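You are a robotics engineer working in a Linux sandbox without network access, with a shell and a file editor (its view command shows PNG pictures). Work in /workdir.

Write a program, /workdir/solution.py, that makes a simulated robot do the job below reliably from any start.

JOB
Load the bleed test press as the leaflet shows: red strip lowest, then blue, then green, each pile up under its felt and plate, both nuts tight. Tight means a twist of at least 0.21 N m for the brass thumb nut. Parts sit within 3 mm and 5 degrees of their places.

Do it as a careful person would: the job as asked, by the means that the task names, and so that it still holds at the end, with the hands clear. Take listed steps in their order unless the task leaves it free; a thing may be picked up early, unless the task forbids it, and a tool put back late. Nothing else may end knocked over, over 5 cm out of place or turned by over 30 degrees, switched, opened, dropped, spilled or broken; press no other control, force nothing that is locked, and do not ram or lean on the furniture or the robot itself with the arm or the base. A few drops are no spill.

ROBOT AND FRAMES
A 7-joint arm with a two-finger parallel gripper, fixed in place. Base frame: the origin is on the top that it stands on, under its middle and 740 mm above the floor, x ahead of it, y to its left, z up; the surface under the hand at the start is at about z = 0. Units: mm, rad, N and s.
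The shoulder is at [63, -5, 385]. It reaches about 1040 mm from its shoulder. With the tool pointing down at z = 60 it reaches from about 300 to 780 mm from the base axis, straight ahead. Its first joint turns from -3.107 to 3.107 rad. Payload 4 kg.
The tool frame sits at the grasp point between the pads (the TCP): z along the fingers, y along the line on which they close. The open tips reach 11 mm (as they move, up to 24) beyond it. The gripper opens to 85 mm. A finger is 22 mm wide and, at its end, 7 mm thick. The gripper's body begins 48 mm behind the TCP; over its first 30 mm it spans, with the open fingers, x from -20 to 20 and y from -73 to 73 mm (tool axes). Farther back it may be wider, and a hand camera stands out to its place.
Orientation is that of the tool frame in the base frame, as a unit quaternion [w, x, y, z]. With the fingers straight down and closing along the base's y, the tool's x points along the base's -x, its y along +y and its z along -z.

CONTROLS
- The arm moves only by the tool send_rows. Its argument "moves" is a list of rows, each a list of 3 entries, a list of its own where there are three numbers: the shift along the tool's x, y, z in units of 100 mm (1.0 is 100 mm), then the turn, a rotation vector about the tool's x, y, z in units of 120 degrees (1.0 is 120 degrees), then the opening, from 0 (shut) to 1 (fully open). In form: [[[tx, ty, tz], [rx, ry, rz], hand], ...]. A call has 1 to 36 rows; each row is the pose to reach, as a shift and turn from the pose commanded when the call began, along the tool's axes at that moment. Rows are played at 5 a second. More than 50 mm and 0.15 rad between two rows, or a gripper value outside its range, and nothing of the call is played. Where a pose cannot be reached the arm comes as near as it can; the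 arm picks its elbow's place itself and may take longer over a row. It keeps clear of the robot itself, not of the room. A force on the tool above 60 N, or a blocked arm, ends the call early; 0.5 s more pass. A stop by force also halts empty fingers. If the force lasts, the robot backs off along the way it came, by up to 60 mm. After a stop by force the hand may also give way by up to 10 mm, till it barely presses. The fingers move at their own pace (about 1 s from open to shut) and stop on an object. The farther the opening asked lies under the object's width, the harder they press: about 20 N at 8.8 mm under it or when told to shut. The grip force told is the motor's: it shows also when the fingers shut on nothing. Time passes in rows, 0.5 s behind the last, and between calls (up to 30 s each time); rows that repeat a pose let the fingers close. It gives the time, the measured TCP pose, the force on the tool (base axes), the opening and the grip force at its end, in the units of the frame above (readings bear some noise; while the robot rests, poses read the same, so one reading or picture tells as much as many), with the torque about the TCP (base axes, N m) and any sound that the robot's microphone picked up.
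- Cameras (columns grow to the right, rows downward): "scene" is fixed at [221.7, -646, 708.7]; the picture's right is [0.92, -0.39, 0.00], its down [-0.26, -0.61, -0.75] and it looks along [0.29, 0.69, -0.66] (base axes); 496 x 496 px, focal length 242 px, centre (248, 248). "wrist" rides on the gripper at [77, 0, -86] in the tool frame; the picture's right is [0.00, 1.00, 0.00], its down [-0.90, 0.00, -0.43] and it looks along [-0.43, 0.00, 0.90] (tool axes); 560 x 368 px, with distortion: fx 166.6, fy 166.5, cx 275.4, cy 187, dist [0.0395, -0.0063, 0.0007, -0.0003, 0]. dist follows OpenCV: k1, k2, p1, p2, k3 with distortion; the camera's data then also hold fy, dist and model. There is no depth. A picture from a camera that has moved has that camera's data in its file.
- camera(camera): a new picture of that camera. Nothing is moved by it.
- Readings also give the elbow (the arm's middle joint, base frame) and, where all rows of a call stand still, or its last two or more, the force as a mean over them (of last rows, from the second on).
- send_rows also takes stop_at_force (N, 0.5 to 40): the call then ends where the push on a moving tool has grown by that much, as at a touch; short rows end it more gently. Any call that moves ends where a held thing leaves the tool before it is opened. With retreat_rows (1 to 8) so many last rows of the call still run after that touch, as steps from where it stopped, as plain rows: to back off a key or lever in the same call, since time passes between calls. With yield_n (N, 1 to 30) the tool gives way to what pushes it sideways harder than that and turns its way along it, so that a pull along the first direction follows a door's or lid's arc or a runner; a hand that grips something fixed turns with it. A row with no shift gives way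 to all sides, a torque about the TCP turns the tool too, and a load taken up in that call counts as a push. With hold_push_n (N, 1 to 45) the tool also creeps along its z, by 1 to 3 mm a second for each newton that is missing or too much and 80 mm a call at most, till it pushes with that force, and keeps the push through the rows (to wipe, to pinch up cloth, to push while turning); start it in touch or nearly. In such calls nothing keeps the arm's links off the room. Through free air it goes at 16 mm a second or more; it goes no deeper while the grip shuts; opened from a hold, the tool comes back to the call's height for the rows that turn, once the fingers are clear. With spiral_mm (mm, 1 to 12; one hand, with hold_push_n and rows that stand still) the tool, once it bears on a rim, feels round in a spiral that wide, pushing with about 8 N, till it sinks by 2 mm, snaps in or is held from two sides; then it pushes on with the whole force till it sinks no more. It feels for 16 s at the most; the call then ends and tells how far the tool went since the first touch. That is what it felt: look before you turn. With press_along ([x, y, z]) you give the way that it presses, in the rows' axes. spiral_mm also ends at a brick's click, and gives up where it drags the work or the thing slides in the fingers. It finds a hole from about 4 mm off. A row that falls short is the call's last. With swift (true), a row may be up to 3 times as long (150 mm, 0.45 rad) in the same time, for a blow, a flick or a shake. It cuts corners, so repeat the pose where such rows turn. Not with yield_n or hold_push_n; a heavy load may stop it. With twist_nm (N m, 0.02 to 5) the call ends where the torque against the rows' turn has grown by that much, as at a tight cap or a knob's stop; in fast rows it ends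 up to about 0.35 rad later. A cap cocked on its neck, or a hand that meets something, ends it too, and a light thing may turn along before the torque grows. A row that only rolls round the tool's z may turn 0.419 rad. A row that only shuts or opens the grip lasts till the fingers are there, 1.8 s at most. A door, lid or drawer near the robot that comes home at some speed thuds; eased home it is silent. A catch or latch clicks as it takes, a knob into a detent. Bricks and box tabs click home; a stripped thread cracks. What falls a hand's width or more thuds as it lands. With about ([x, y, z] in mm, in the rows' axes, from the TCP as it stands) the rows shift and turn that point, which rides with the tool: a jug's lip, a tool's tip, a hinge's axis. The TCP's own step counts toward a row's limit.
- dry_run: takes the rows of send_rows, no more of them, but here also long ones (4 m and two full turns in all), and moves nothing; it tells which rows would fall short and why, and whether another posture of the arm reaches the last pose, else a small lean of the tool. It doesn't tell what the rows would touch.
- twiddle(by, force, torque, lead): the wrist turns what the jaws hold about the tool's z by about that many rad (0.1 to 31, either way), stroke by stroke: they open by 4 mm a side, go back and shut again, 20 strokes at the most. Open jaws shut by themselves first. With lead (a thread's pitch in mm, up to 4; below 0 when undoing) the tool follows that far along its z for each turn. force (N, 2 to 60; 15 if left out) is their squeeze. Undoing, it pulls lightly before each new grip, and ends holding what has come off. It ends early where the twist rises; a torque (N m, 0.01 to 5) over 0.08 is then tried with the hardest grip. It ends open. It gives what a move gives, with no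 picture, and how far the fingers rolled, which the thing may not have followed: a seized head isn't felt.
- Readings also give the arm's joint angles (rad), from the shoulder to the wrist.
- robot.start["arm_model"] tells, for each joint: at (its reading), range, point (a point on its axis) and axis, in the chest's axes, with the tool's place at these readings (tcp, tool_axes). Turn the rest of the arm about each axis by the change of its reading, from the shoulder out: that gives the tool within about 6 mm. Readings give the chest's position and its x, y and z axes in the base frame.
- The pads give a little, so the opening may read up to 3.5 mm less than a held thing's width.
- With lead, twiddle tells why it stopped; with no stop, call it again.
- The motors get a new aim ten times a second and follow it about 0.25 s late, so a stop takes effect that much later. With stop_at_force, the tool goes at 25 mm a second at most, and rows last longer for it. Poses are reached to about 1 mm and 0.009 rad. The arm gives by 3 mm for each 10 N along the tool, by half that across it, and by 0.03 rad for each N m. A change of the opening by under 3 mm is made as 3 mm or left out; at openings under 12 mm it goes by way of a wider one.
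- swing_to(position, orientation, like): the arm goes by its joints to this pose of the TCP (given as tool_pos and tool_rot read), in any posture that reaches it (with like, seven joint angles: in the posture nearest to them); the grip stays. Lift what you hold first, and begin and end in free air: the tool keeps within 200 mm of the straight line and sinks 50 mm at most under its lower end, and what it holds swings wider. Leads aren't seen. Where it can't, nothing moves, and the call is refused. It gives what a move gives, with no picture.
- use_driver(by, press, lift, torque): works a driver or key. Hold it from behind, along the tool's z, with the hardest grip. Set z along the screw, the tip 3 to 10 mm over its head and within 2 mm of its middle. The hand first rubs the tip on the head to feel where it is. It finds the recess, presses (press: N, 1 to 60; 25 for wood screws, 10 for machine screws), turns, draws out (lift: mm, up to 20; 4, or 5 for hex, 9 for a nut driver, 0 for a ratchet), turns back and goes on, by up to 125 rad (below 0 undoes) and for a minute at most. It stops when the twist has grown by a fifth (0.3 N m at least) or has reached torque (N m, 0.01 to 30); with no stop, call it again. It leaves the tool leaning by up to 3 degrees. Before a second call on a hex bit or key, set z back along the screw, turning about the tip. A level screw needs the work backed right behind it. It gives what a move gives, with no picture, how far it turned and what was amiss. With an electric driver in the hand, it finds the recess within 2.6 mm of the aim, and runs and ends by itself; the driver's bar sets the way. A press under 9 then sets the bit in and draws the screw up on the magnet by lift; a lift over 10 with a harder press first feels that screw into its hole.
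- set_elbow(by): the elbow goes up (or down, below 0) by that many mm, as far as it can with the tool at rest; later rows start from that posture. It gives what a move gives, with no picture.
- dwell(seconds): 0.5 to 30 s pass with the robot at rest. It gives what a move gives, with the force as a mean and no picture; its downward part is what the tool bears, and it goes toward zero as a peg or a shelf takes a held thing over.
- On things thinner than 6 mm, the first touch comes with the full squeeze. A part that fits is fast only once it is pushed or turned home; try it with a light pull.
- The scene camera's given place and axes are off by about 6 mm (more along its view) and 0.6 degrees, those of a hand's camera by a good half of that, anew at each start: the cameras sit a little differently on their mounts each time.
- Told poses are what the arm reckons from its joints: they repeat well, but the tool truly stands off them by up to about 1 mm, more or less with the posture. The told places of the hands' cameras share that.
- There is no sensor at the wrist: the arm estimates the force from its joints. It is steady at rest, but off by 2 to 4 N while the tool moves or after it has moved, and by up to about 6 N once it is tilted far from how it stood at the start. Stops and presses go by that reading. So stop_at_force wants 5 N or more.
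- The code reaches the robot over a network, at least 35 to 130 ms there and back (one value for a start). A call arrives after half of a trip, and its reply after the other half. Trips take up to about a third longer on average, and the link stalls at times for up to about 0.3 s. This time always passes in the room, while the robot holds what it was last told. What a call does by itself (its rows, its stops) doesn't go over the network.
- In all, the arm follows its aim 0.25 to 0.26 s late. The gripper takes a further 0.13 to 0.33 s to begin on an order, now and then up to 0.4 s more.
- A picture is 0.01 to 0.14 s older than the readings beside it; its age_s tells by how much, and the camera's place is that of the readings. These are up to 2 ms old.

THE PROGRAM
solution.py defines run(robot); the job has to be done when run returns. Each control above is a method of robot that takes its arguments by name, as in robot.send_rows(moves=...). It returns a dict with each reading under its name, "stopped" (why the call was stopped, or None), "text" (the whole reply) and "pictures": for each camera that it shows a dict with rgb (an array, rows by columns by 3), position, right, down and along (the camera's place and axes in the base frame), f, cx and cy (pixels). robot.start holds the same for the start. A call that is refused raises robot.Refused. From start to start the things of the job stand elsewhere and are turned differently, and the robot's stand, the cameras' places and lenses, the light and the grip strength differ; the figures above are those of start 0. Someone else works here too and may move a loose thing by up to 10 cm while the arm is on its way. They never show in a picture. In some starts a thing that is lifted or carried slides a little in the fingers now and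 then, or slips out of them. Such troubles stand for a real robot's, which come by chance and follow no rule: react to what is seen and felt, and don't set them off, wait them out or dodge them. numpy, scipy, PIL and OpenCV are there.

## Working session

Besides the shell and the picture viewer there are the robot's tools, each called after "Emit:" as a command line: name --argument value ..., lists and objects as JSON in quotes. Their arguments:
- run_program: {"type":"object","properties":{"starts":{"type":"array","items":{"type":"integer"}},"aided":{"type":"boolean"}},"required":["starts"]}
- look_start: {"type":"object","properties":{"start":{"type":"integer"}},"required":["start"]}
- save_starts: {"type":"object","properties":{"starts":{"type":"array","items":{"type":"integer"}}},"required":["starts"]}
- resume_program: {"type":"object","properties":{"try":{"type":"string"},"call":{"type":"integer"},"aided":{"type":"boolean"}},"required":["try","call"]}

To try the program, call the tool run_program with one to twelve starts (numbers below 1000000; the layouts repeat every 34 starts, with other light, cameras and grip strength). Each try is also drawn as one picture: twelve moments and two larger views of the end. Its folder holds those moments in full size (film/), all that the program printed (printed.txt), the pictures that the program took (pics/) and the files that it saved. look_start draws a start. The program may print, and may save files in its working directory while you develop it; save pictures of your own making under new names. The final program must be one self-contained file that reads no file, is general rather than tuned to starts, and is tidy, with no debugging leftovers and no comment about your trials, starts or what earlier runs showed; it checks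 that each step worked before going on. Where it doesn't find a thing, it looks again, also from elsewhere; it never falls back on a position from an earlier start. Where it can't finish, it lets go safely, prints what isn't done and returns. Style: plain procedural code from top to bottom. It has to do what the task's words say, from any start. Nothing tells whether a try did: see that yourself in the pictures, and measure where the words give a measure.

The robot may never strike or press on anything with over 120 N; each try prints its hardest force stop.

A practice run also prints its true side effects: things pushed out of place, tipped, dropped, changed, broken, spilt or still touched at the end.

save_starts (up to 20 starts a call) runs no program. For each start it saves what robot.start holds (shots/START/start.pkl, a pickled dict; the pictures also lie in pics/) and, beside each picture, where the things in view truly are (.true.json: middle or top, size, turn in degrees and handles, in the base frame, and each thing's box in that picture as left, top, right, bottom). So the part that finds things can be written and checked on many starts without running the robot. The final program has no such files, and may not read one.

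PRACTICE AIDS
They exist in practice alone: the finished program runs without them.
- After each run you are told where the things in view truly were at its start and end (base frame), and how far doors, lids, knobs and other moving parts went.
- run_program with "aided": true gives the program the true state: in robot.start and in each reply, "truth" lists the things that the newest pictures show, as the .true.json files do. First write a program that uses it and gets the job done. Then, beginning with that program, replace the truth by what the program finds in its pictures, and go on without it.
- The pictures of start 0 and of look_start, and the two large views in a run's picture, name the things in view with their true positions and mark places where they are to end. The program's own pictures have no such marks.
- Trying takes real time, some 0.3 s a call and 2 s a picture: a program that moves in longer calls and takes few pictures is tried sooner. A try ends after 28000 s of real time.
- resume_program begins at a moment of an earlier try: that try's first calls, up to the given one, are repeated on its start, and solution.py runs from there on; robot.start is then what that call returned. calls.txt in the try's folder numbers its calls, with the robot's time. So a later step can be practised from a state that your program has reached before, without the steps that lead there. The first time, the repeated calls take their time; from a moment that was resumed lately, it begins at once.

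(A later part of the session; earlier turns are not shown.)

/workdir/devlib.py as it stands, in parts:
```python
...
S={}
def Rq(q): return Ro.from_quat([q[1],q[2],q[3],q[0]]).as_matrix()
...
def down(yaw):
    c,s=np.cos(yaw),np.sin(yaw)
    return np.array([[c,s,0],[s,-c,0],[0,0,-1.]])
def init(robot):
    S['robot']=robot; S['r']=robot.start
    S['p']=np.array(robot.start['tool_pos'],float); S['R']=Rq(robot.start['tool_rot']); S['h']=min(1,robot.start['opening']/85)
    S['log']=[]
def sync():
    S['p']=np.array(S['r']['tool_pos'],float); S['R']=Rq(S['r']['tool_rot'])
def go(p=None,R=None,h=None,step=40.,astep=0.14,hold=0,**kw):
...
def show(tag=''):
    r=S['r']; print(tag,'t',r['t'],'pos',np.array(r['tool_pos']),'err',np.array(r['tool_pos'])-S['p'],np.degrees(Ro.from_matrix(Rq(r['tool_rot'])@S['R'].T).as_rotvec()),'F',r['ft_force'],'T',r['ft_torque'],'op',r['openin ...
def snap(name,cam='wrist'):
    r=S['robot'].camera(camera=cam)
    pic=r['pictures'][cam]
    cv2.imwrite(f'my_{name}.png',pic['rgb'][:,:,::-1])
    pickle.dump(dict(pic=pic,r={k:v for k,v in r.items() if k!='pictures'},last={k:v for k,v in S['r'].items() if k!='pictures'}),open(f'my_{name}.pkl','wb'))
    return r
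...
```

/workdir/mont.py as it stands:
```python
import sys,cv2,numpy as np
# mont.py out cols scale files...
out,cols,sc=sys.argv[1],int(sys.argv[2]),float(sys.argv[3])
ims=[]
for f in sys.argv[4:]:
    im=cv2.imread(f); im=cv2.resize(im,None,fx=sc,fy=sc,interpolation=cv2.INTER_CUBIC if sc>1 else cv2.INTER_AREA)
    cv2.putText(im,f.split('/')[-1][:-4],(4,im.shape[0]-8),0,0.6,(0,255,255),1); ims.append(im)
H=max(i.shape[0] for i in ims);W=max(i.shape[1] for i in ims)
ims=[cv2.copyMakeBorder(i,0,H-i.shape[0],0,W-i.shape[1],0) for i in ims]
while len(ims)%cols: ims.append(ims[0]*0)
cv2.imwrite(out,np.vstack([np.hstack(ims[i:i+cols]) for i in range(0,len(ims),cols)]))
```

Emit:
resume_program --try "010_start0" --call 225 --aided true

```text
start 0: the program ran to its end; ended at 563 s after 7 calls; force stops 0; side effects: press bar is still touched; picture: runs/011_start0/film.png
truly, at the start (base frame, mm): red carpet strip middle [624.0, 146.0, 23.0], turned -11.0 degrees; white felt pad middle [731.0, 46.0, 19.0], turned -11.0 degrees; clear press plate middle [220.0, 160.0, 20.0], turned 21.0 degrees; blue carpet strip middle [639.0, 223.0, 23.0], turned -11.0 degrees; white felt pad middle [746.0, 123.0, 19.0], turned -11.0 degrees; clear press plate middle [188.0, 244.0, 20.0], turned 21.0 degrees; green carpet strip middle [610.0, 70.0, 23.0], turned -11.0 degrees; white felt pad middle [761.0, 200.0, 19.0], turned -11.0 degrees; clear press plate middle [156.0, 328.0, 20.0], turned 21.0 degrees; blue pressure bar middle [398.0, 330.0, 13.0], turned -9.0 degrees; brass thumb nut middle [350.0, 113.0, 8.0], turned 126.0 degrees; brass thumb nut middle [351.0, -50.0, 8.0], turned 64.0 degrees; leaflet middle [473.0, 505.0, 133.0], turned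 3.0 degrees; bleed test press middle [430.0, 200.0, 55.0], turned 0.0 degrees; plate board middle [188.0, 244.0, 9.0], turned 21.0 degrees; specimen board middle [685.0, 135.0, 9.0], turned -11.0 degrees
truly, at the end (base frame, mm): red carpet strip middle [431.0, 200.0, 24.0], turned 0.0 degrees; white felt pad middle [430.0, 199.0, 31.0], turned 0.0 degrees; clear press plate middle [430.0, 200.0, 79.0], turned 0.0 degrees; blue carpet strip middle [430.0, 201.0, 43.0], turned 0.0 degrees; white felt pad middle [430.0, 201.0, 51.0], turned 0.0 degrees; clear press plate middle [430.0, 199.0, 55.0], turned 0.0 degrees; green carpet strip middle [428.0, 199.0, 63.0], turned 1.0 degrees; white felt pad middle [426.0, 199.0, 74.0], turned 1.0 degrees; clear press plate middle [430.0, 200.0, 35.0], turned 0.0 degrees; blue pressure bar middle [431.0, 199.0, 94.0], turned 0.0 degrees; brass thumb nut middle [488.0, 200.0, 95.0], turned -151.0 degrees; brass thumb nut middle [351.0, -50.0, 8.0], turned 64.0 degrees; bleed test press middle [430.0, 200.0, 55.0], turned 0.0 degrees; specimen board middle [685.0, 135.0, 9.0], turned -11.0 degrees; leaflet middle [473.0, 505.0, 133.0], turned 3.0 degrees; plate board middle [188.0, 244.0, 9.0], turned 21.0 degrees
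, 0.06, 0.0] op 41.7 0.1 q [ 0.92  0.9   0.77  1.78 -0.82  0.83 -2.61]
{'stopped': 'it turns too hard, or the strokes slip, at about 0.24 N m', 't': 499.0, 'tool_pos': [488.2, 200.0, 119.4], 'tool_rot': [-0.001, -0.132, 0.991, -0.003], 'ft_force': [-0.2, 1.3, -0.4], 'mean force': [-0.11, 1.28, -0.45], 'ft_torque': [-0.23, 0.06, 0.0], 'opening': 41.7, 'grip_force': 0.1, 'joint angles': [0.916, 0.895, 0.773, 1.778, -0.824, 0.831, -2.611], 'elbow': [267.0, 257.9, 645.2], 'chest position': [0.2, 0.0, 384.6], 'chest axes': [[1.0, 0.0, 0.0], [0.0, 1.0, 0.0], [0.0, 0.0, 1.0]], 'fingers rolled': 2.443, 'strokes': 3}
t: 499.0
tool_pos: [488.2, 200.0, 119.4]
tool_rot: [-0.001, -0.132, 0.991, -0.003]
ft_force: [-0.2, 1.3, -0.4]
mean force: [-0.11, 1.28, -0.45]
ft_torque: [-0.23, 0.06, 0.0]
opening: 41.7
grip_force: 0.1
joint angles: [0.916, 0.895, 0.773, 1.778, -0.824, 0.831, -2.611]
elbow: [267.0, 257.9, 645.2]
chest position: [0.2, 0.0, 384.6]
chest axes: [[1.0, 0.0, 0.0], [0.0, 1.0, 0.0], [0.0, 0.0, 1.0]]
fingers rolled: 2.443
strokes: 3
stopped: it turns too hard, or the strokes slip, at about 0.24 N m
[([488.0, 200.0, 95.0], -55.0, 0), ([351.0, -50.0, 8.0], 64.0, 0)] [([431.0, 199.0, 94.0], 0.0, 4)]
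tw t 562.4 pos [487.7 199.  123.4] err [0. 0. 0.] [0. 0. 0.] F [-0.3, -0.6, 0.0] T [0.09, -0.02, -0.04] op 62.4 0.0 q [ 0.78  0.81  0.55  1.78 -0.62  0.73 -1.87]
{'stopped': 'the twist at the wrist rose to the torque asked for', 't': 562.4, 'tool_pos': [487.7, 199.0, 123.4], 'tool_rot': [0.0, -0.551, 0.834, 0.005], 'ft_force': [-0.3, -0.6, 0.0], 'mean force': [-0.13, -0.26, -0.13], 'ft_torque': [0.09, -0.02, -0.04], 'opening': 62.4, 'grip_force': 0.0, 'joint angles': [0.777, 0.815, 0.546, 1.778, -0.62, 0.73, -1.866], 'elbow': [284.9, 212.1, 671.0], 'chest position': [0.2, 0.0, 384.6], 'chest axes': [[1.0, 0.0, 0.0], [0.0, 1.0, 0.0], [0.0, 0.0, 1.0]], 'fingers rolled': 5.498, 'strokes': 5}
t: 562.4
tool_pos: [487.7, 199.0, 123.4]
tool_rot: [0.0, -0.551, 0.834, 0.005]
ft_force: [-0.3, -0.6, 0.0]
mean force: [-0.13, -0.26, -0.13]
ft_torque: [0.09, -0.02, -0.04]
opening: 62.4
grip_force: 0.0
joint angles: [0.777, 0.815, 0.546, 1.778, -0.62, 0.73, -1.866]
elbow: [284.9, 212.1, 671.0]
chest position: [0.2, 0.0, 384.6]
chest axes: [[1.0, 0.0, 0.0], [0.0, 1.0, 0.0], [0.0, 0.0, 1.0]]
fingers rolled: 5.498
strokes: 5
stopped: the twist at the wrist rose to the torque asked for
[([488.0, 200.0, 95.0], -151.0, 0), ([351.0, -50.0, 8.0], 64.0, 0)] [([431.0, 199.0, 94.0], 0.0, 5)]
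```

```bash
cd /workdir; cat runs/011_start0/printed.txt | head -24 | cut -c1-400; python3 mont.py pics/a.png 3 1 runs/011_start0/my_tw{0,1,2}.png
```

```text
tw t 469.8 pos [488.1 199.8 120.2] err [0. 0. 0.] [0. 0. 0.] F [-0.2, 0.9, -0.4] T [-0.13, 0.06, -0.05] op 62.4 0.1 q [ 0.95  0.91  0.83  1.79 -0.88  0.86 -2.82]
{'stopped': None, 't': 469.8, 'tool_pos': [488.1, 199.8, 120.2], 'tool_rot': [0.001, -0.004, 1.0, -0.001], 'ft_force': [-0.2, 0.9, -0.4], 'mean force': [-0.05, 0.83, -0.38], 'ft_torque': [-0.13, 0.06, -0.05], 'opening': 62.4, 'grip_force': 0.1, 'joint angles': [0.946, 0.913, 0.831, 1.787, -0.88, 0.859, -2.824], 'elbow': [262.1, 268.0, 637.8], 'chest position': [0.2, 0.0, 384.6], 'chest axes': [[1.
t: 469.8
tool_pos: [488.1, 199.8, 120.2]
tool_rot: [0.001, -0.004, 1.0, -0.001]
ft_force: [-0.2, 0.9, -0.4]
mean force: [-0.05, 0.83, -0.38]
ft_torque: [-0.13, 0.06, -0.05]
opening: 62.4
grip_force: 0.1
joint angles: [0.946, 0.913, 0.831, 1.787, -0.88, 0.859, -2.824]
elbow: [262.1, 268.0, 637.8]
chest position: [0.2, 0.0, 384.6]
chest axes: [[1.0, 0.0, 0.0], [0.0, 1.0, 0.0], [0.0, 0.0, 1.0]]
fingers rolled: 12.566
strokes: 5
[([488.0, 200.0, 96.0], 136.0, 0), ([351.0, -50.0, 8.0], 64.0, 0)] [([429.0, 199.0, 91.0], 0.0, 0)]
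tw t 499.0 pos [488.2 200.  119.4] err [0. 0. 0.] [0. 0. 0.] F [-0.2, 1.3, -0.4] T [-0.23, 0.06, 0.0] op 41.7 0.1 q [ 0.92  0.9   0.77  1.78 -0.82  0.83 -2.61]
{'stopped': 'it turns too hard, or the strokes slip, at about 0.24 N m', 't': 499.0, 'tool_pos': [488.2, 200.0, 119.4], 'tool_rot': [-0.001, -0.132, 0.991, -0.003], 'ft_force': [-0.2, 1.3, -0.4], 'mean force': [-0.11, 1.28, -0.45], 'ft_torque': [-0.23, 0.06, 0.0], 'opening': 41.7, 'grip_force': 0.1, 'joint angles': [0.916, 0.895, 0.773, 1.778, -0.824, 0.831, -2.611], 'elbow': [267.0, 257.9, 645.2]
t: 499.0
tool_pos: [488.2, 200.0, 119.4]
tool_rot: [-0.001, -0.132, 0.991, -0.003]
ft_force: [-0.2, 1.3, -0.4]
mean force: [-0.11, 1.28, -0.45]
```

View /workdir/runs/011_start0/film.png

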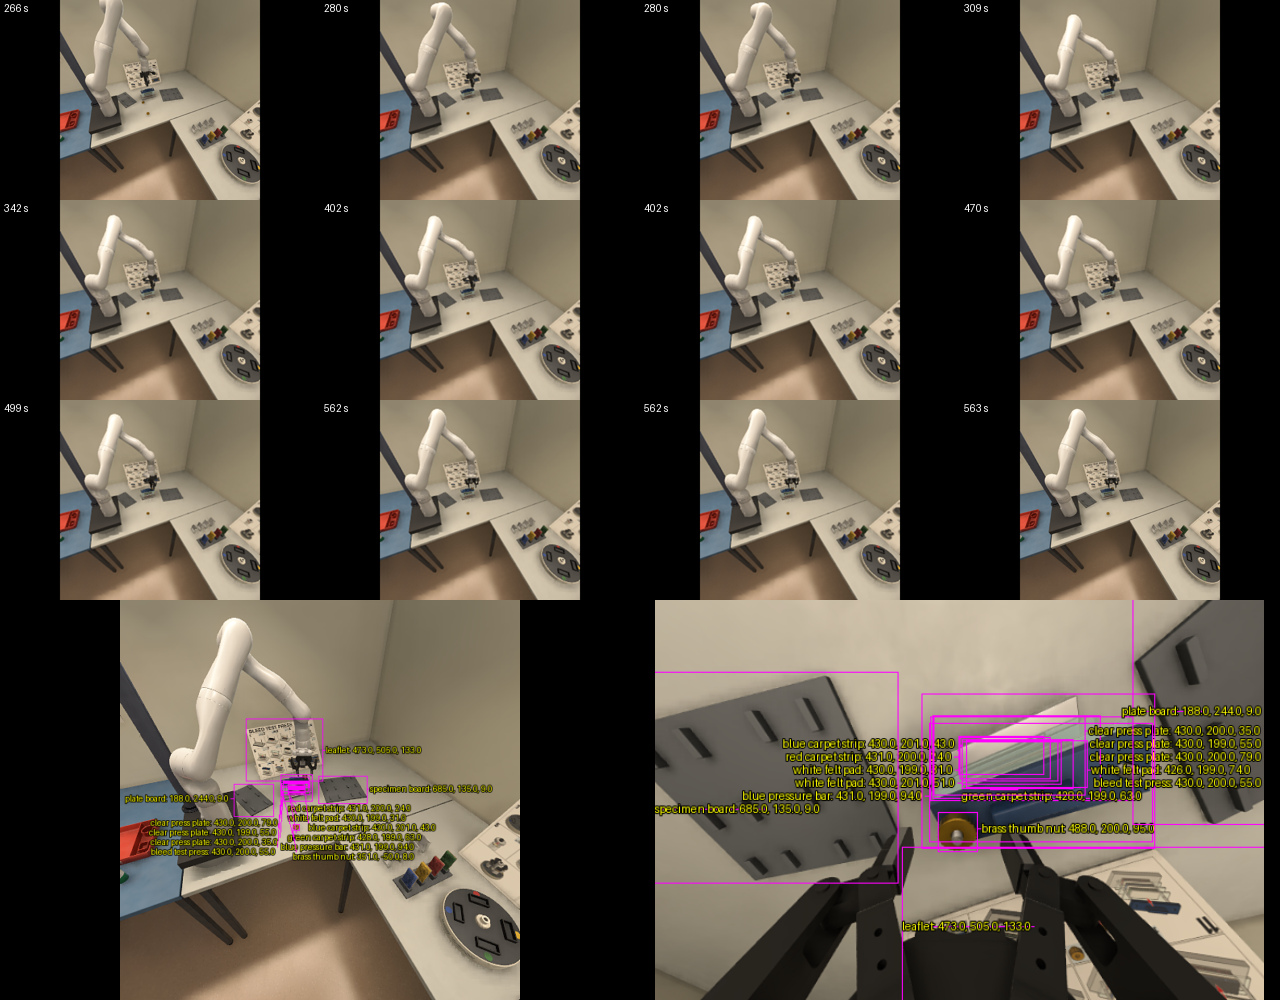

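```bash
cd /workdir; cat devlib.py > solution.py; cat >> solution.py <<'EOF'
def reach(w): return np.interp(w,[0,12.5,28.5,40.6,56.6,68.2,85],[24.1,24.4,23.8,22.5,19.7,16.8,10.9])
def T(r,name): return [(t['centre'],t['yaw'],t['tilt']) for t in r['truth'] if name in t['name']]
def fine(p):
    go(p)
    for k in range(3):
        e=np.array(S['r']['tool_pos'])-p
        if np.hypot(*e[:2])<0.35: break
        go(S['p']-e*[1,1,0])
def stroke(p,y0,y1,**kw):
    go(p,down(y0),h=35/85,astep=0.41)
    go(h=0,hold=1)
    t0=S['r']['ft_torque'][2]
    go(R=down((y0+y1)/2),astep=0.41,**kw) if abs(y0-y1)>3 else None
    r=go(R=down(y1),astep=0.41 if not kw else 0.12,**kw)
    R=Rq(r['tool_rot'])
    print('stroke t',r['t'],'pos',r['tool_pos'],'yaw %.0f'%np.degrees(np.arctan2(R[1,0],R[0,0])),'T0',t0,'T',r['ft_torque'],'F',r['ft_force'],'op',r['opening'],r['grip_force'],'q',np.array(r['joint angles']))
    go(h=35/85,hold=1)
def run(robot):
    r=robot.dwell(seconds=0.5); robot.start=r
    init(robot)
    go(S['p']+[0,0,60]); go(R=down(1.5)); go(R=down(0))
    PX=np.array([429.3,199.3])
    p=np.array([350.4,-50.7,7+23.8])
    go(p+[0,0,140],h=48/85); go(p+[0,0,35]);  fine(p); go(h=0,hold=4); show('grip')
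    go(p+[0,0,130])
    q=np.array([PX[0]-58,PX[1],110+7+23.8])
    go(q+[0,0,20]); fine(q+[0,0,5]); r=snap('nut_above'); print(T(r,'nut'))
    go([*S['p'][:2],q[2]-20],step=1,stop_at_force=6); show('entry'); print(q[2]); r=snap('nut_on'); print(T(r,'nut'))
    go(R=down(-1.0),astep=0.41)
    go(h=35/85,hold=1)
    z=125.
    for k in range(10):
        stroke([q[0],q[1],z],2.0,-1.0); z-=0.6
        if k%3==0: r=snap(f's{k}'); print(T(r,'nut'),T(r,'bar'))
    r=snap(f'sb'); print(T(r,'nut'),T(r,'bar'))
    go(S['p']+[0,0,30]); go([PX[0]+58,PX[1],150])
    z=121.
    for k in range(3):
        stroke([PX[0]+58,PX[1],z],2.0,-1.0); z-=0.6
        r=snap(f'sc{k}'); print(T(r,'nut'),T(r,'bar'))
EOF
```

```text
(no output)
```

Emit:
resume_program --try "010_start0" --call 225 --aided true

```text
start 0: the program crashed; ended at 525 s after 68 calls; force stops 0; side effects: none; picture: runs/012_start0/film.png
truly, at the start (base frame, mm): red carpet strip middle [624.0, 146.0, 23.0], turned -11.0 degrees; white felt pad middle [731.0, 46.0, 19.0], turned -11.0 degrees; clear press plate middle [220.0, 160.0, 20.0], turned 21.0 degrees; blue carpet strip middle [639.0, 223.0, 23.0], turned -11.0 degrees; white felt pad middle [746.0, 123.0, 19.0], turned -11.0 degrees; clear press plate middle [188.0, 244.0, 20.0], turned 21.0 degrees; green carpet strip middle [610.0, 70.0, 23.0], turned -11.0 degrees; white felt pad middle [761.0, 200.0, 19.0], turned -11.0 degrees; clear press plate middle [156.0, 328.0, 20.0], turned 21.0 degrees; blue pressure bar middle [398.0, 330.0, 13.0], turned -9.0 degrees; brass thumb nut middle [350.0, 113.0, 8.0], turned 126.0 degrees; brass thumb nut middle [351.0, -50.0, 8.0], turned 64.0 degrees; leaflet middle [473.0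, 505.0, 133.0], turned 3.0 degrees; bleed test press middle [430.0, 200.0, 55.0], turned 0.0 degrees; plate board middle [188.0, 244.0, 9.0], turned 21.0 degrees; specimen board middle [685.0, 135.0, 9.0], turned -11.0 degrees
truly, at the end (base frame, mm): red carpet strip middle [430.0, 199.0, 24.0], turned 1.0 degrees; white felt pad middle [430.0, 198.0, 31.0], turned 0.0 degrees; clear press plate middle [430.0, 199.0, 75.0], turned 0.0 degrees; blue carpet strip middle [430.0, 200.0, 43.0], turned 1.0 degrees; clear press plate middle [430.0, 199.0, 55.0], turned 1.0 degrees; green carpet strip middle [430.0, 198.0, 63.0], turned 1.0 degrees; white felt pad middle [428.0, 198.0, 71.0], turned 1.0 degrees; clear press plate middle [430.0, 200.0, 35.0], turned 1.0 degrees; blue pressure bar middle [429.0, 199.0, 91.0], turned 0.0 degrees; brass thumb nut middle [488.0, 200.0, 98.0], turned 136.0 degrees; brass thumb nut middle [372.0, 198.0, 97.0], turned 149.0 degrees; bleed test press middle [430.0, 199.0, 55.0], turned 1.0 degrees; specimen board middle [685.0, 135.0, 9.0], turned -11.0 degrees; leaflet middle [473.0, 505.0, 133.0], turned 3.0 degrees; plate board middle [188.0, 244.0, 9.0], turned 21.0 degrees
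 pos [371.5, 198.3, 123.7] yaw -58 T0 -0.04 T [-0.24, 0.08, 0.04] F [0.7, 0.5, -0.1] op 28.1 19.9 q [ 0.82  0.65  0.35  2.13 -0.51  0.44 -1.07]
stroke t 466.6 pos [371.4, 197.9, 123.0] yaw -58 T0 -0.04 T [-0.08, 0.19, -0.07] F [2.9, -1.7, 0.0] op 27.7 20.0 q [ 0.81  0.65  0.34  2.13 -0.5   0.43 -1.08]
[([488.0, 200.0, 98.0], 136.0, 0), ([372.0, 198.0, 101.0], 100.0, 0)] [([429.0, 199.0, 90.0], 0.0, 0)]
stroke t 475.4 pos [371.6, 198.1, 122.0] yaw -57 T0 0.04 T [-0.02, 0.21, 0.02] F [3.6, -0.5, -4.5] op 27.3 20.0 q [ 0.81  0.65  0.33  2.13 -0.49  0.43 -1.09]
stroke t 485.5 pos [371.6, 198.6, 121.9] yaw -57 T0 -0.02 T [0.05, 0.02, -0.03] F [0.3, 0.8, -3.2] op 27.7 19.7 q [ 0.81  0.65  0.33  2.12 -0.48  0.44 -1.1 ]
stroke t 494.5 pos [371.4, 197.9, 121.3] yaw -58 T0 -0.03 T [0.19, -0.12, -0.04] F [1.8, -2.0, -0.4] op 28.1 19.2 q [ 0.8   0.65  0.32  2.13 -0.48  0.42 -1.1 ]
[([488.0, 200.0, 98.0], 136.0, 0), ([372.0, 198.0, 99.0], -57.0, 0)] [([429.0, 199.0, 90.0], 0.0, 0)]
stroke t 503.5 pos [371.3, 198.6, 121.0] yaw -57 T0 0.01 T [0.13, 0.01, -0.04] F [0.2, -0.4, -0.7] op 27.3 20.1 q [ 0.79  0.65  0.32  2.13 -0.47  0.43 -1.1 ]
stroke t 513.1 pos [371.7, 198.0, 120.7] yaw -57 T0 -0.07 T [0.02, 0.16, -0.04] F [1.4, -1.4, 0.2] op 27.3 20.2 q [ 0.79  0.65  0.31  2.13 -0.47  0.43 -1.11]
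stroke t 521.3 pos [371.5, 198.0, 119.8] yaw -57 T0 0.03 T [-0.12, 0.13, -0.03] F [1.1, 0.5, -0.6] op 28.1 19.9 q [ 0.79  0.65  0.31  2.13 -0.47  0.42 -1.1 ]
[([488.0, 200.0, 98.0], 136.0, 0), ([372.0, 198.0, 97.0], 149.0, 0)] [([429.0, 199.0, 91.0], 0.0, 0)]
[([488.0, 200.0, 98.0], 136.0, 0), ([372.0, 198.0, 97.0], 149.0, 0)] [([429.0, 199.0, 91.0], 0.0, 0)]
Traceback (most recent call last):
  File "solution.py", line 82, in run
    stroke([PX[0]+58,PX[1],z],2.0,-1.0); z-=0.6
    ~~~~~~^^^^^^^^^^^^^^^^^^^^^^^^^^^^^
  File "solution.py", line 53, in stroke
    go(p,down(y0),h=35/85,astep=0.41)
    ~~^^^^^^^^^^^^^^^^^^^^^^^^^^^^^^^
  File "solution.py", line 27, in go
    r=S['robot'].send_rows(moves=rows,**kw); S['r']=r
Refused: row 1 steps farther than a row can; nothing moved
```

```bash
cd /workdir; cat runs/012_start0/printed.txt | head -20 | cut -c1-300; python3 mont.py pics/a.png 3 1 runs/012_start0/my_{nut_above,nut_on,s0,s3,s6,s9}.png
```

```text
SHORT t: 407.1
tool_pos: [487.2, 199.5, 179.9]
tool_rot: [-0.001, 0.277, 0.961, -0.003]
ft_force: [-0.3, 1.0, -0.5]
ft_torque: [-0.23, 0.03, -0.06]
opening: 41.7
grip_force: 0.0
joint angles: [1.105, 1.641, 2.047, 1.754, -1.546, 2.051, -3.061]
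elbow: [261.0, 368.1, 350.1]
out of reach, approached as far as the arm can: row 5 (row 5: joint 6, 7 at its end (1 is at the shoulder); short by 1.0 mm and 0.122 rad)
joints allow a turn about the tool's z of: [0.0, -6.109]
chest position: [0.2, 0.0, 384.6]
chest axes: [[1.0, 0.0, 0.0], [0.0, 1.0, 0.0], [0.0, 0.0, 1.0]]
SHORT t: 408.0
tool_pos: [487.2, 199.4, 179.5]
tool_rot: [-0.001, 0.276, 0.961, -0.002]
ft_force: [-0.3, 1.2, -0.6]
ft_torque: [-0.25, 0.05, -0.06]
opening: 41.7
grip_force: 0.0
```

View /workdir/pics/a.png

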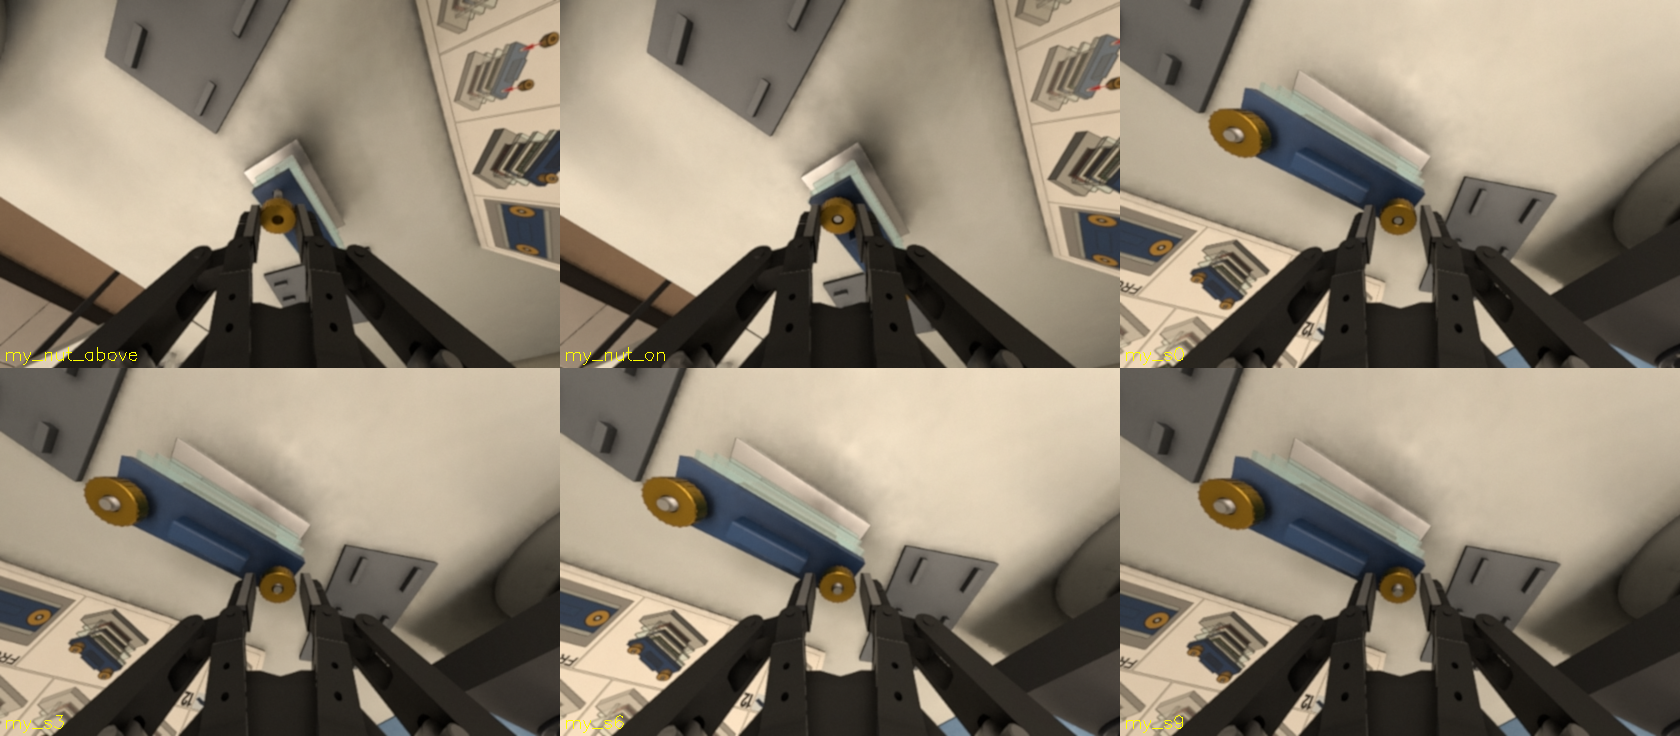

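```bash
cd /workdir; tail -5 runs/012_start0/calls.txt; cat devlib.py > solution.py; cat >> solution.py <<'EOF'
def reach(w): return np.interp(w,[0,12.5,28.5,40.6,56.6,68.2,85],[24.1,24.4,23.8,22.5,19.7,16.8,10.9])
def T(r,name): return [(t['centre'],t['yaw'],t['tilt']) for t in r['truth'] if name in t['name']]
def fine(p):
    go(p)
    for k in range(3):
        e=np.array(S['r']['tool_pos'])-p
        if np.hypot(*e[:2])<0.35: break
        go(S['p']-e*[1,1,0])
def pr(tag):
    r=S['r'];R=Rq(r['tool_rot'])
    print(tag,'t',r['t'],'pos',r['tool_pos'],'yaw %.0f'%np.degrees(np.arctan2(R[1,0],R[0,0])),'T',r['ft_torque'],'F',r['ft_force'],'op',r['opening'],r['grip_force'])
def slow(p,y0,n,d=0.5):
    go(p); go(R=down(y0),h=35/85,astep=0.41)
    go(h=0,hold=3); pr('grip')
    for k in range(n):
        go(R=down(y0-d*(k+1)),hold=2); pr('turn')
    go(h=35/85,hold=1); pr('open')
def run(robot):
    r=robot.dwell(seconds=0.5); robot.start=r
    init(robot)
    A=np.array([487.3,199.3,121]); B=np.array([371.3,197.5,120])
    go([*A[:2],150]); go(R=down(0.5))
    slow(A,2.0,1,3.0); slow(A,2.0,1,3.0); slow(A,2.0,1,3.0); r=snap('a'); print(T(r,'nut'),T(r,'bar'))
    go(S['p']+[0,0,30]); go([*B[:2],150]); go(R=down(0.5))
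    for k in range(3):
        slow(B,2.0,6); r=snap('b'); print(T(r,'nut'),T(r,'bar'))
    go(S['p']+[0,0,30]); go([*A[:2],150]); go(R=down(0.5)); A[2]=120
    for k in range(3):
        slow(A,2.0,6); r=snap('c'); print(T(r,'nut'),T(r,'bar'))
    go(S['p']+[0,0,60]);r=snap('d'); print(T(r,''))
EOF
```

```text
288 522.9 s send_rows
289 523.1 s camera
290 523.2 s camera
291 524.0 s send_rows
292 525.3 s send_rows
```

Emit:
resume_program --try "012_start0" --call 292 --aided true

```text
start 0: the program ran to its end; ended at 690 s after 93 calls; force stops 0; side effects: none; picture: runs/013_start0/film.png
truly, at the start (base frame, mm): red carpet strip middle [624.0, 146.0, 23.0], turned -11.0 degrees; white felt pad middle [731.0, 46.0, 19.0], turned -11.0 degrees; clear press plate middle [220.0, 160.0, 20.0], turned 21.0 degrees; blue carpet strip middle [639.0, 223.0, 23.0], turned -11.0 degrees; white felt pad middle [746.0, 123.0, 19.0], turned -11.0 degrees; clear press plate middle [188.0, 244.0, 20.0], turned 21.0 degrees; green carpet strip middle [610.0, 70.0, 23.0], turned -11.0 degrees; white felt pad middle [761.0, 200.0, 19.0], turned -11.0 degrees; clear press plate middle [156.0, 328.0, 20.0], turned 21.0 degrees; blue pressure bar middle [398.0, 330.0, 13.0], turned -9.0 degrees; brass thumb nut middle [350.0, 113.0, 8.0], turned 126.0 degrees; brass thumb nut middle [351.0, -50.0, 8.0], turned 64.0 degrees; leaflet middle [473.0, 505.0, 133.0], turned 3.0 degrees; bleed test press middle [430.0, 200.0, 55.0], turned 0.0 degrees; plate board middle [188.0, 244.0, 9.0], turned 21.0 degrees; specimen board middle [685.0, 135.0, 9.0], turned -11.0 degrees
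truly, at the end (base frame, mm): red carpet strip middle [430.0, 199.0, 23.0], turned 1.0 degrees; white felt pad middle [430.0, 198.0, 31.0], turned 0.0 degrees; clear press plate middle [429.0, 199.0, 75.0], turned 1.0 degrees; blue carpet strip middle [430.0, 200.0, 43.0], turned 1.0 degrees; clear press plate middle [430.0, 198.0, 55.0], turned 1.0 degrees; green carpet strip middle [430.0, 198.0, 63.0], turned 2.0 degrees; white felt pad middle [427.0, 198.0, 71.0], turned 1.0 degrees; clear press plate middle [430.0, 199.0, 35.0], turned 1.0 degrees; blue pressure bar middle [429.0, 199.0, 91.0], turned 0.0 degrees; brass thumb nut middle [487.0, 200.0, 96.0], turned 79.0 degrees; brass thumb nut middle [371.0, 198.0, 96.0], turned 8.0 degrees; bleed test press middle [429.0, 199.0, 55.0], turned 1.0 degrees; specimen board middle [685.0, 135.0, 9.0], turned -11.0 degrees; leaflet middle [473.0, 505.0, 133.0], turned 3.0 degrees; plate board middle [188.0, 244.0, 9.0], turned 21.0 degrees
 27.3 20.0
open t 650.1 pos [487.3, 198.7, 119.4] yaw -57 T [-0.05, -0.03, -0.01] F [-0.3, 0.2, -1.0] op 35.5 0.1
[([487.0, 200.0, 96.0], 169.0, 0), ([371.0, 198.0, 95.0], 5.0, 0)] [([429.0, 199.0, 91.0], 0.0, 0)]
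grip t 655.8 pos [487.2, 199.6, 119.8] yaw 115 T [0.04, 0.06, 0.01] F [1.4, 0.7, -0.2] op 27.7 19.9
turn t 657.6 pos [487.2, 199.5, 119.7] yaw 86 T [-0.02, 0.19, -0.04] F [2.8, 3.0, -0.3] op 27.7 19.9
turn t 659.4 pos [487.1, 199.6, 119.6] yaw 57 T [-0.19, 0.06, 0.05] F [2.0, 3.6, -0.7] op 27.7 20.2
turn t 661.3 pos [486.5, 199.2, 119.6] yaw 29 T [-0.03, 0.0, 0.14] F [-2.8, 1.8, -0.3] op 27.3 19.9
turn t 663.1 pos [486.4, 199.6, 119.5] yaw 0 T [0.0, 0.08, 0.05] F [-0.5, 2.8, 1.0] op 27.7 19.7
turn t 664.9 pos [487.6, 199.4, 119.7] yaw -28 T [-0.04, -0.12, 0.11] F [0.1, 3.6, -0.2] op 27.7 19.9
turn t 666.8 pos [487.5, 199.3, 120.1] yaw -57 T [-0.04, 0.02, 0.13] F [-0.4, 0.6, 1.5] op 27.3 19.3
open t 668.4 pos [487.3, 198.8, 119.5] yaw -57 T [-0.11, 0.03, -0.03] F [0.2, 0.7, 0.4] op 34.7 0.2
[([487.0, 200.0, 96.0], 81.0, 0), ([371.0, 198.0, 96.0], 8.0, 0)] [([429.0, 199.0, 91.0], 0.0, 0)]
grip t 674.3 pos [487.5, 199.4, 119.7] yaw 115 T [0.02, -0.27, 0.05] F [1.3, 0.3, -0.4] op 28.1 20.5
turn t 676.2 pos [487.2, 199.1, 119.5] yaw 86 T [0.11, -0.01, 0.06] F [-0.1, -0.6, -0.4] op 27.7 19.9
turn t 678.0 pos [486.5, 198.9, 119.3] yaw 57 T [-0.1, -0.1, 0.09] F [-0.6, 0.8, -0.7] op 27.7 19.5
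turn t 680.6 pos [486.5, 199.4, 119.2] yaw 29 T [0.08, 0.06, 0.12] F [0.0, 0.0, -0.6] op 27.7 19.4
turn t 682.4 pos [487.3, 199.9, 120.4] yaw 0 T [-0.12, 0.08, 0.12] F [-0.8, 1.8, -0.5] op 27.7 19.9
turn t 684.3 pos [487.0, 200.0, 120.6] yaw -28 T [-0.02, 0.08, 0.13] F [0.9, 3.5, 0.0] op 27.3 20.0
turn t 686.1 pos [487.5, 199.0, 121.0] yaw -57 T [0.01, 0.07, 0.08] F [3.1, 2.3, -1.4] op 27.3 20.2
open t 688.3 pos [487.0, 199.5, 119.9] yaw -57 T [-0.07, 0.02, -0.01] F [0.4, 0.9, -0.7] op 35.5 0.0
[([487.0, 200.0, 96.0], 79.0, 0), ([371.0, 198.0, 96.0], 8.0, 0)] [([429.0, 199.0, 91.0], 0.0, 0)]
[([430.0, 199.0, 23.0], 1.0, 0), ([430.0, 198.0, 31.0], 0.0, 0), ([429.0, 199.0, 75.0], 1.0, 0), ([430.0, 200.0, 43.0], 1.0, 0), ([430.0, 198.0, 55.0], 1.0, 0), ([430.0, 198.0, 63.0], 2.0, 0), ([427.0, 198.0, 71.0], 1.0, 0), ([430.0, 199.0, 35.0], 1.0, 0), ([429.0, 199.0, 91.0], 0.0, 0), ([487.0, 200.0, 96.0], 79.0, 0), ([371.0, 198.0, 96.0], 8.0, 0), ([429.0, 199.0, 55.0], 1.0, 0), ([685.0, 135.0, 9.0], -11.0, 0), ([473.0, 505.0, 133.0], 3.0, 0), ([188.0, 244.0, 9.0], 21.0, 0)]
```

```bash
cd /workdir; cat runs/013_start0/printed.txt | cut -c1-400
```

```text
grip t 534.5 pos [487.6, 199.5, 120.3] yaw 114 T [0.05, -0.04, 0.04] F [2.7, 1.4, -0.4] op 27.7 20.2
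turn t 539.9 pos [487.0, 200.5, 119.9] yaw -57 T [0.02, 0.01, -0.05] F [1.1, 3.4, -0.2] op 27.7 19.6
open t 541.4 pos [487.3, 199.0, 120.5] yaw -57 T [0.04, 0.21, 0.01] F [0.6, 0.7, -0.9] op 34.7 0.1
grip t 547.1 pos [487.6, 199.4, 120.8] yaw 115 T [-0.02, -0.22, -0.1] F [1.0, 0.9, -0.6] op 28.1 20.2
turn t 552.5 pos [487.1, 200.3, 120.1] yaw -57 T [-0.06, 0.12, 0.04] F [2.1, 3.5, -1.0] op 28.1 20.1
open t 554.0 pos [486.7, 199.5, 121.0] yaw -57 T [0.15, -0.04, -0.03] F [-0.5, -0.7, -0.2] op 35.1 0.1
grip t 559.7 pos [487.6, 199.8, 120.7] yaw 115 T [-0.02, 0.1, -0.06] F [2.3, 1.1, -1.8] op 27.7 20.3
turn t 565.2 pos [486.9, 200.4, 120.1] yaw -57 T [-0.01, -0.1, 0.03] F [1.0, 2.8, -0.3] op 27.7 19.6
open t 566.6 pos [487.1, 199.4, 120.2] yaw -57 T [-0.01, -0.12, 0.0] F [-0.7, 0.0, -0.2] op 34.7 0.1
[([488.0, 200.0, 96.0], -19.0, 0), ([372.0, 198.0, 97.0], 149.0, 0)] [([429.0, 199.0, 91.0], 0.0, 0)]
grip t 576.5 pos [371.8, 197.6, 119.6] yaw 115 T [0.0, -0.05, 0.0] F [2.0, 0.9, -0.1] op 28.1 19.5
turn t 578.3 pos [371.4, 197.5, 119.5] yaw 86 T [0.02, 0.07, -0.1] F [0.4, 0.4, -1.1] op 28.1 19.8
turn t 580.9 pos [371.3, 197.5, 119.5] yaw 58 T [-0.13, 0.06, -0.01] F [-0.2, 1.6, -0.3] op 28.1 19.1
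turn t 582.8 pos [370.9, 197.8, 119.4] yaw 29 T [-0.17, -0.06, 0.02] F [-1.4, 4.2, -0.4] op 28.1 20.0
turn t 584.6 pos [370.2, 198.2, 119.3] yaw -0 T [0.15, -0.09, -0.02] F [0.2, 3.5, -1.4] op 28.1 19.7
turn t 586.4 pos [370.2, 198.1, 119.4] yaw -28 T [-0.11, 0.0, 0.03] F [-0.8, 4.1, -0.3] op 27.7 19.9
turn t 588.2 pos [370.4, 198.3, 119.4] yaw -57 T [-0.24, 0.1, -0.07] F [-0.1, 5.3, -0.9] op 27.7 20.2
open t 590.4 pos [370.7, 196.6, 119.6] yaw -57 T [-0.06, -0.07, -0.08] F [-0.4, 0.3, -0.7] op 35.1 0.0
[([487.0, 200.0, 96.0], -18.0, 0), ([371.0, 198.0, 97.0], -21.0, 0)] [([429.0, 199.0, 91.0], 1.0, 0)]
grip t 595.8 pos [371.4, 197.2, 119.8] yaw 114 T [0.08, 0.16, -0.06] F [2.8, 0.7, -0.1] op 27.3 19.7
turn t 597.7 pos [371.3, 197.2, 119.7] yaw 86 T [-0.11, 0.0, -0.1] F [1.0, 1.0, -1.2] op 27.3 19.9
turn t 599.5 pos [371.2, 197.3, 119.6] yaw 57 T [-0.05, -0.07, 0.02] F [-1.1, 0.8, -0.3] op 27.3 19.4
turn t 601.3 pos [371.0, 197.4, 119.5] yaw 29 T [0.02, 0.14, -0.02] F [0.0, 0.0, -1.6] op 27.3 19.7
turn t 603.2 pos [371.0, 197.6, 119.4] yaw 0 T [-0.02, 0.14, -0.1] F [0.1, 0.7, -0.5] op 27.3 20.0
turn t 605.0 pos [371.1, 197.7, 119.1] yaw -28 T [-0.12, 0.23, 0.03] F [1.3, 0.8, -0.3] op 27.3 19.7
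turn t 606.8 pos [371.1, 197.9, 119.0] yaw -57 T [0.24, -0.03, -0.02] F [1.9, 2.3, -0.6] op 26.9 19.7
open t 608.3 pos [370.8, 197.5, 119.6] yaw -57 T [-0.21, -0.1, -0.07] F [-0.4, 1.6, -0.5] op 35.5 0.1
[([487.0, 200.0, 96.0], -18.0, 0), ([371.0, 198.0, 96.0], 167.0, 0)] [([430.0, 199.0, 91.0], 0.0, 0)]
grip t 613.9 pos [371.4, 197.4, 119.7] yaw 115 T [0.01, -0.07, 0.03] F [1.9, 1.0, -0.1] op 27.7 20.3
turn t 615.7 pos [371.3, 197.3, 119.5] yaw 86 T [-0.09, 0.14, -0.15] F [0.5, 1.1, 0.4] op 27.7 18.9
turn t 617.5 pos [371.1, 197.4, 119.4] yaw 57 T [-0.04, 0.12, -0.05] F [0.7, 0.8, -1.0] op 27.7 20.0
turn t 619.4 pos [371.1, 197.5, 119.3] yaw 29 T [0.07, -0.02, 0.0] F [-0.2, -0.1, 0.0] op 27.7 19.0
turn t 621.9 pos [371.0, 197.6, 119.2] yaw 0 T [-0.11, -0.18, -0.08] F [-0.2, 1.2, -0.6] op 27.7 20.0
turn t 623.8 pos [371.1, 197.6, 119.3] yaw -29 T [0.06, -0.07, 0.02] F [0.5, 0.6, -3.9] op 27.7 19.3
turn t 625.6 pos [371.5, 197.7, 119.9] yaw -57 T [0.06, -0.14, 0.07] F [0.5, 1.0, -1.6] op 28.1 19.9
open t 628.2 pos [371.5, 197.6, 119.6] yaw -57 T [0.05, -0.14, 0.1] F [-0.8, 0.0, -0.8] op 35.1 0.0
[([487.0, 200.0, 96.0], -18.0, 0), ([371.0, 198.0, 95.0], 2.0, 0)] [([429.0, 199.0, 91.0], 1.0, 0)]
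grip t 637.6 pos [487.5, 199.3, 120.0] yaw 115 T [-0.12, 0.01, -0.12] F [2.9, 0.9, -0.8] op 27.3 20.0
turn t 639.5 pos [487.2, 199.2, 119.9] yaw 86 T [-0.12, -0.08, -0.08] F [0.0, 0.7, -0.6] op 27.3 19.3
turn t 641.3 pos [486.9, 199.2, 119.6] yaw 57 T [0.09, 0.15, 0.05] F [0.1, 0.9, -1.0] op 27.3 19.8
turn t 643.1 pos [486.7, 199.5, 119.5] yaw 29 T [0.07, 0.07, -0.03] F [0.2, 0.5, -1.1] op 27.3 19.9
turn t 645.0 pos [486.5, 199.8, 119.5] yaw 0 T [0.15, 0.14, -0.05] F [-1.6, 0.9, -0.6] op 27.3 19.5
turn t 646.8 pos [486.6, 200.2, 119.4] yaw -29 T [-0.01, -0.09, 0.02] F [-2.0, 2.7, 0.1] op 27.3 19.6
turn t 648.6 pos [486.9, 200.3, 119.3] yaw -57 T [-0.08, 0.03, 0.07] F [-1.9, 3.1, 0.0] op 27.3 20.0
open t 650.1 pos [487.3, 198.7, 119.4] yaw -57 T [-0.05, -0.03, -0.01] F [-0.3, 0.2, -1.0] op 35.5 0.1
[([487.0, 200.0, 96.0], 169.0, 0), ([371.0, 198.0, 95.0], 5.0, 0)] [([429.0, 199.0, 91.0], 0.0, 0)]
grip t 655.8 pos [487.2, 199.6, 119.8] yaw 115 T [0.04, 0.06, 0.01] F [1.4, 0.7, -0.2] op 27.7 19.9
turn t 657.6 pos [487.2, 199.5, 119.7] yaw 86 T [-0.02, 0.19, -0.04] F [2.8, 3.0, -0.3] op 27.7 19.9
turn t 659.4 pos [487.1, 199.6, 119.6] yaw 57 T [-0.19, 0.06, 0.05] F [2.0, 3.6, -0.7] op 27.7 20.2
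turn t 661.3 pos [486.5, 199.2, 119.6] yaw 29 T [-0.03, 0.0, 0.14] F [-2.8, 1.8, -0.3] op 27.3 19.9
turn t 663.1 pos [486.4, 199.6, 119.5] yaw 0 T [0.0, 0.08, 0.05] F [-0.5, 2.8, 1.0] op 27.7 19.7
turn t 664.9 pos [487.6, 199.4, 119.7] yaw -28 T [-0.04, -0.12, 0.11] F [0.1, 3.6, -0.2] op 27.7 19.9
turn t 666.8 pos [487.5, 199.3, 120.1] yaw -57 T [-0.04, 0.02, 0.13] F [-0.4, 0.6, 1.5] op 27.3 19.3
open t 668.4 pos [487.3, 198.8, 119.5] yaw -57 T [-0.11, 0.03, -0.03] F [0.2, 0.7, 0.4] op 34.7 0.2
[([487.0, 200.0, 96.0], 81.0, 0), ([371.0, 198.0, 96.0], 8.0, 0)] [([429.0, 199.0, 91.0], 0.0, 0)]
grip t 674.3 pos [487.5, 199.4, 119.7] yaw 115 T [0.02, -0.27, 0.05] F [1.3, 0.3, -0.4] op 28.1 20.5
turn t 676.2 pos [487.2, 199.1, 119.5] yaw 86 T [0.11, -0.01, 0.06] F [-0.1, -0.6, -0.4] op 27.7 19.9
turn t 678.0 pos [486.5, 198.9, 119.3] yaw 57 T [-0.1, -0.1, 0.09] F [-0.6, 0.8, -0.7] op 27.7 19.5
turn t 680.6 pos [486.5, 199.4, 119.2] yaw 29 T [0.08, 0.06, 0.12] F [0.0, 0.0, -0.6] op 27.7 19.4
turn t 682.4 pos [487.3, 199.9, 120.4] yaw 0 T [-0.12, 0.08, 0.12] F [-0.8, 1.8, -0.5] op 27.7 19.9
turn t 684.3 pos [487.0, 200.0, 120.6] yaw -28 T [-0.02, 0.08, 0.13] F [0.9, 3.5, 0.0] op 27.3 20.0
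turn t 686.1 pos [487.5, 199.0, 121.0] yaw -57 T [0.01, 0.07, 0.08] F [3.1, 2.3, -1.4] op 27.3 20.2
open t 688.3 pos [487.0, 199.5, 119.9] yaw -57 T [-0.07, 0.02, -0.01] F [0.4, 0.9, -0.7] op 35.5 0.0
[([487.0, 200.0, 96.0], 79.0, 0), ([371.0, 198.0, 96.0], 8.0, 0)] [([429.0, 199.0, 91.0], 0.0, 0)]
[([430.0, 199.0, 23.0], 1.0, 0), ([430.0, 198.0, 31.0], 0.0, 0), ([429.0, 199.0, 75.0], 1.0, 0), ([430.0, 200.0, 43.0], 1.0, 0), ([430.0, 198.0, 55.0], 1.0, 0), ([430.0, 198.0, 63.0], 2.0, 0), ([427.0, 198.0, 71.0], 1.0, 0), ([430.0, 199.0, 35.0], 1.0, 0), ([429.0, 199.0, 91.0], 0.0, 0), ([487.0, 200.0, 96.0], 79.0, 0), ([371.0, 198.0, 96.0], 8.0, 0), ([429.0, 199.0, 55.0], 1.0, 0), ([685.0, 135.0
```

```bash
cd /workdir; tail -4 runs/013_start0/calls.txt; cat devlib.py > solution.py; cat >> solution.py <<'EOF'
def T(r,name): return [(t['centre'],t['yaw'],t['tilt']) for t in r['truth'] if name in t['name']]
def pr(tag):
    r=S['r'];R=Rq(r['tool_rot'])
    print(tag,'t',r['t'],'pos',r['tool_pos'],'yaw %.0f'%np.degrees(np.arctan2(R[1,0],R[0,0])),'T',r['ft_torque'],'F',r['ft_force'],'op',r['opening'],r['grip_force'],r['stopped'],r.get('fingers rolled'),r.get('strokes'))
def run(robot):
    r=robot.dwell(seconds=0.5); robot.start=r
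    init(robot)
    A=np.array([487.0,199.3,120]); B=np.array([371.0,197.3,120])
    go(A+[0,0,25]); go(R=down(1.6),astep=0.41); go(A)
    for tw in (0.15,0.21,0.25,0.3):
        go(R=down(1.6),astep=0.41); go(h=0,hold=3); pr('grip')
        go(R=down(0.4),astep=0.05,twist_nm=tw); pr(f'tw{tw}')
        go(h=35/85,hold=1); go(A); r=snap('a'); print(T(r,'nut'))
    for k in range(3):
        go(R=down(1.6),astep=0.41)
        r=robot.twiddle(by=3,lead=1.25,torque=0.26,force=60 if k else 15); S['r']=r; sync(); S['h']=r['opening']/85; pr('twiddle'); r=snap('a'); print(T(r,'nut'),T(r,'bar'))
        go(h=35/85,hold=1); go(A)
    go(A+[0,0,25]); go(B+[0,0,25]); go(R=down(1.6),astep=0.41); go(B)
    for k in range(2):
        go(R=down(1.6),astep=0.41)
        r=robot.twiddle(by=3,torque=0.26,force=60); S['r']=r; sync(); S['h']=r['opening']/85; pr('twiddle'); r=snap('a'); print(T(r,'nut'),T(r,'bar'))
        go(h=35/85,hold=1); go(B)
    go(S['p']+[0,0,60]);r=snap('d'); print(T(r,''))
EOF
```

```text
382 688.3 s send_rows
383 688.4 s camera
384 689.5 s send_rows
385 689.6 s camera
```

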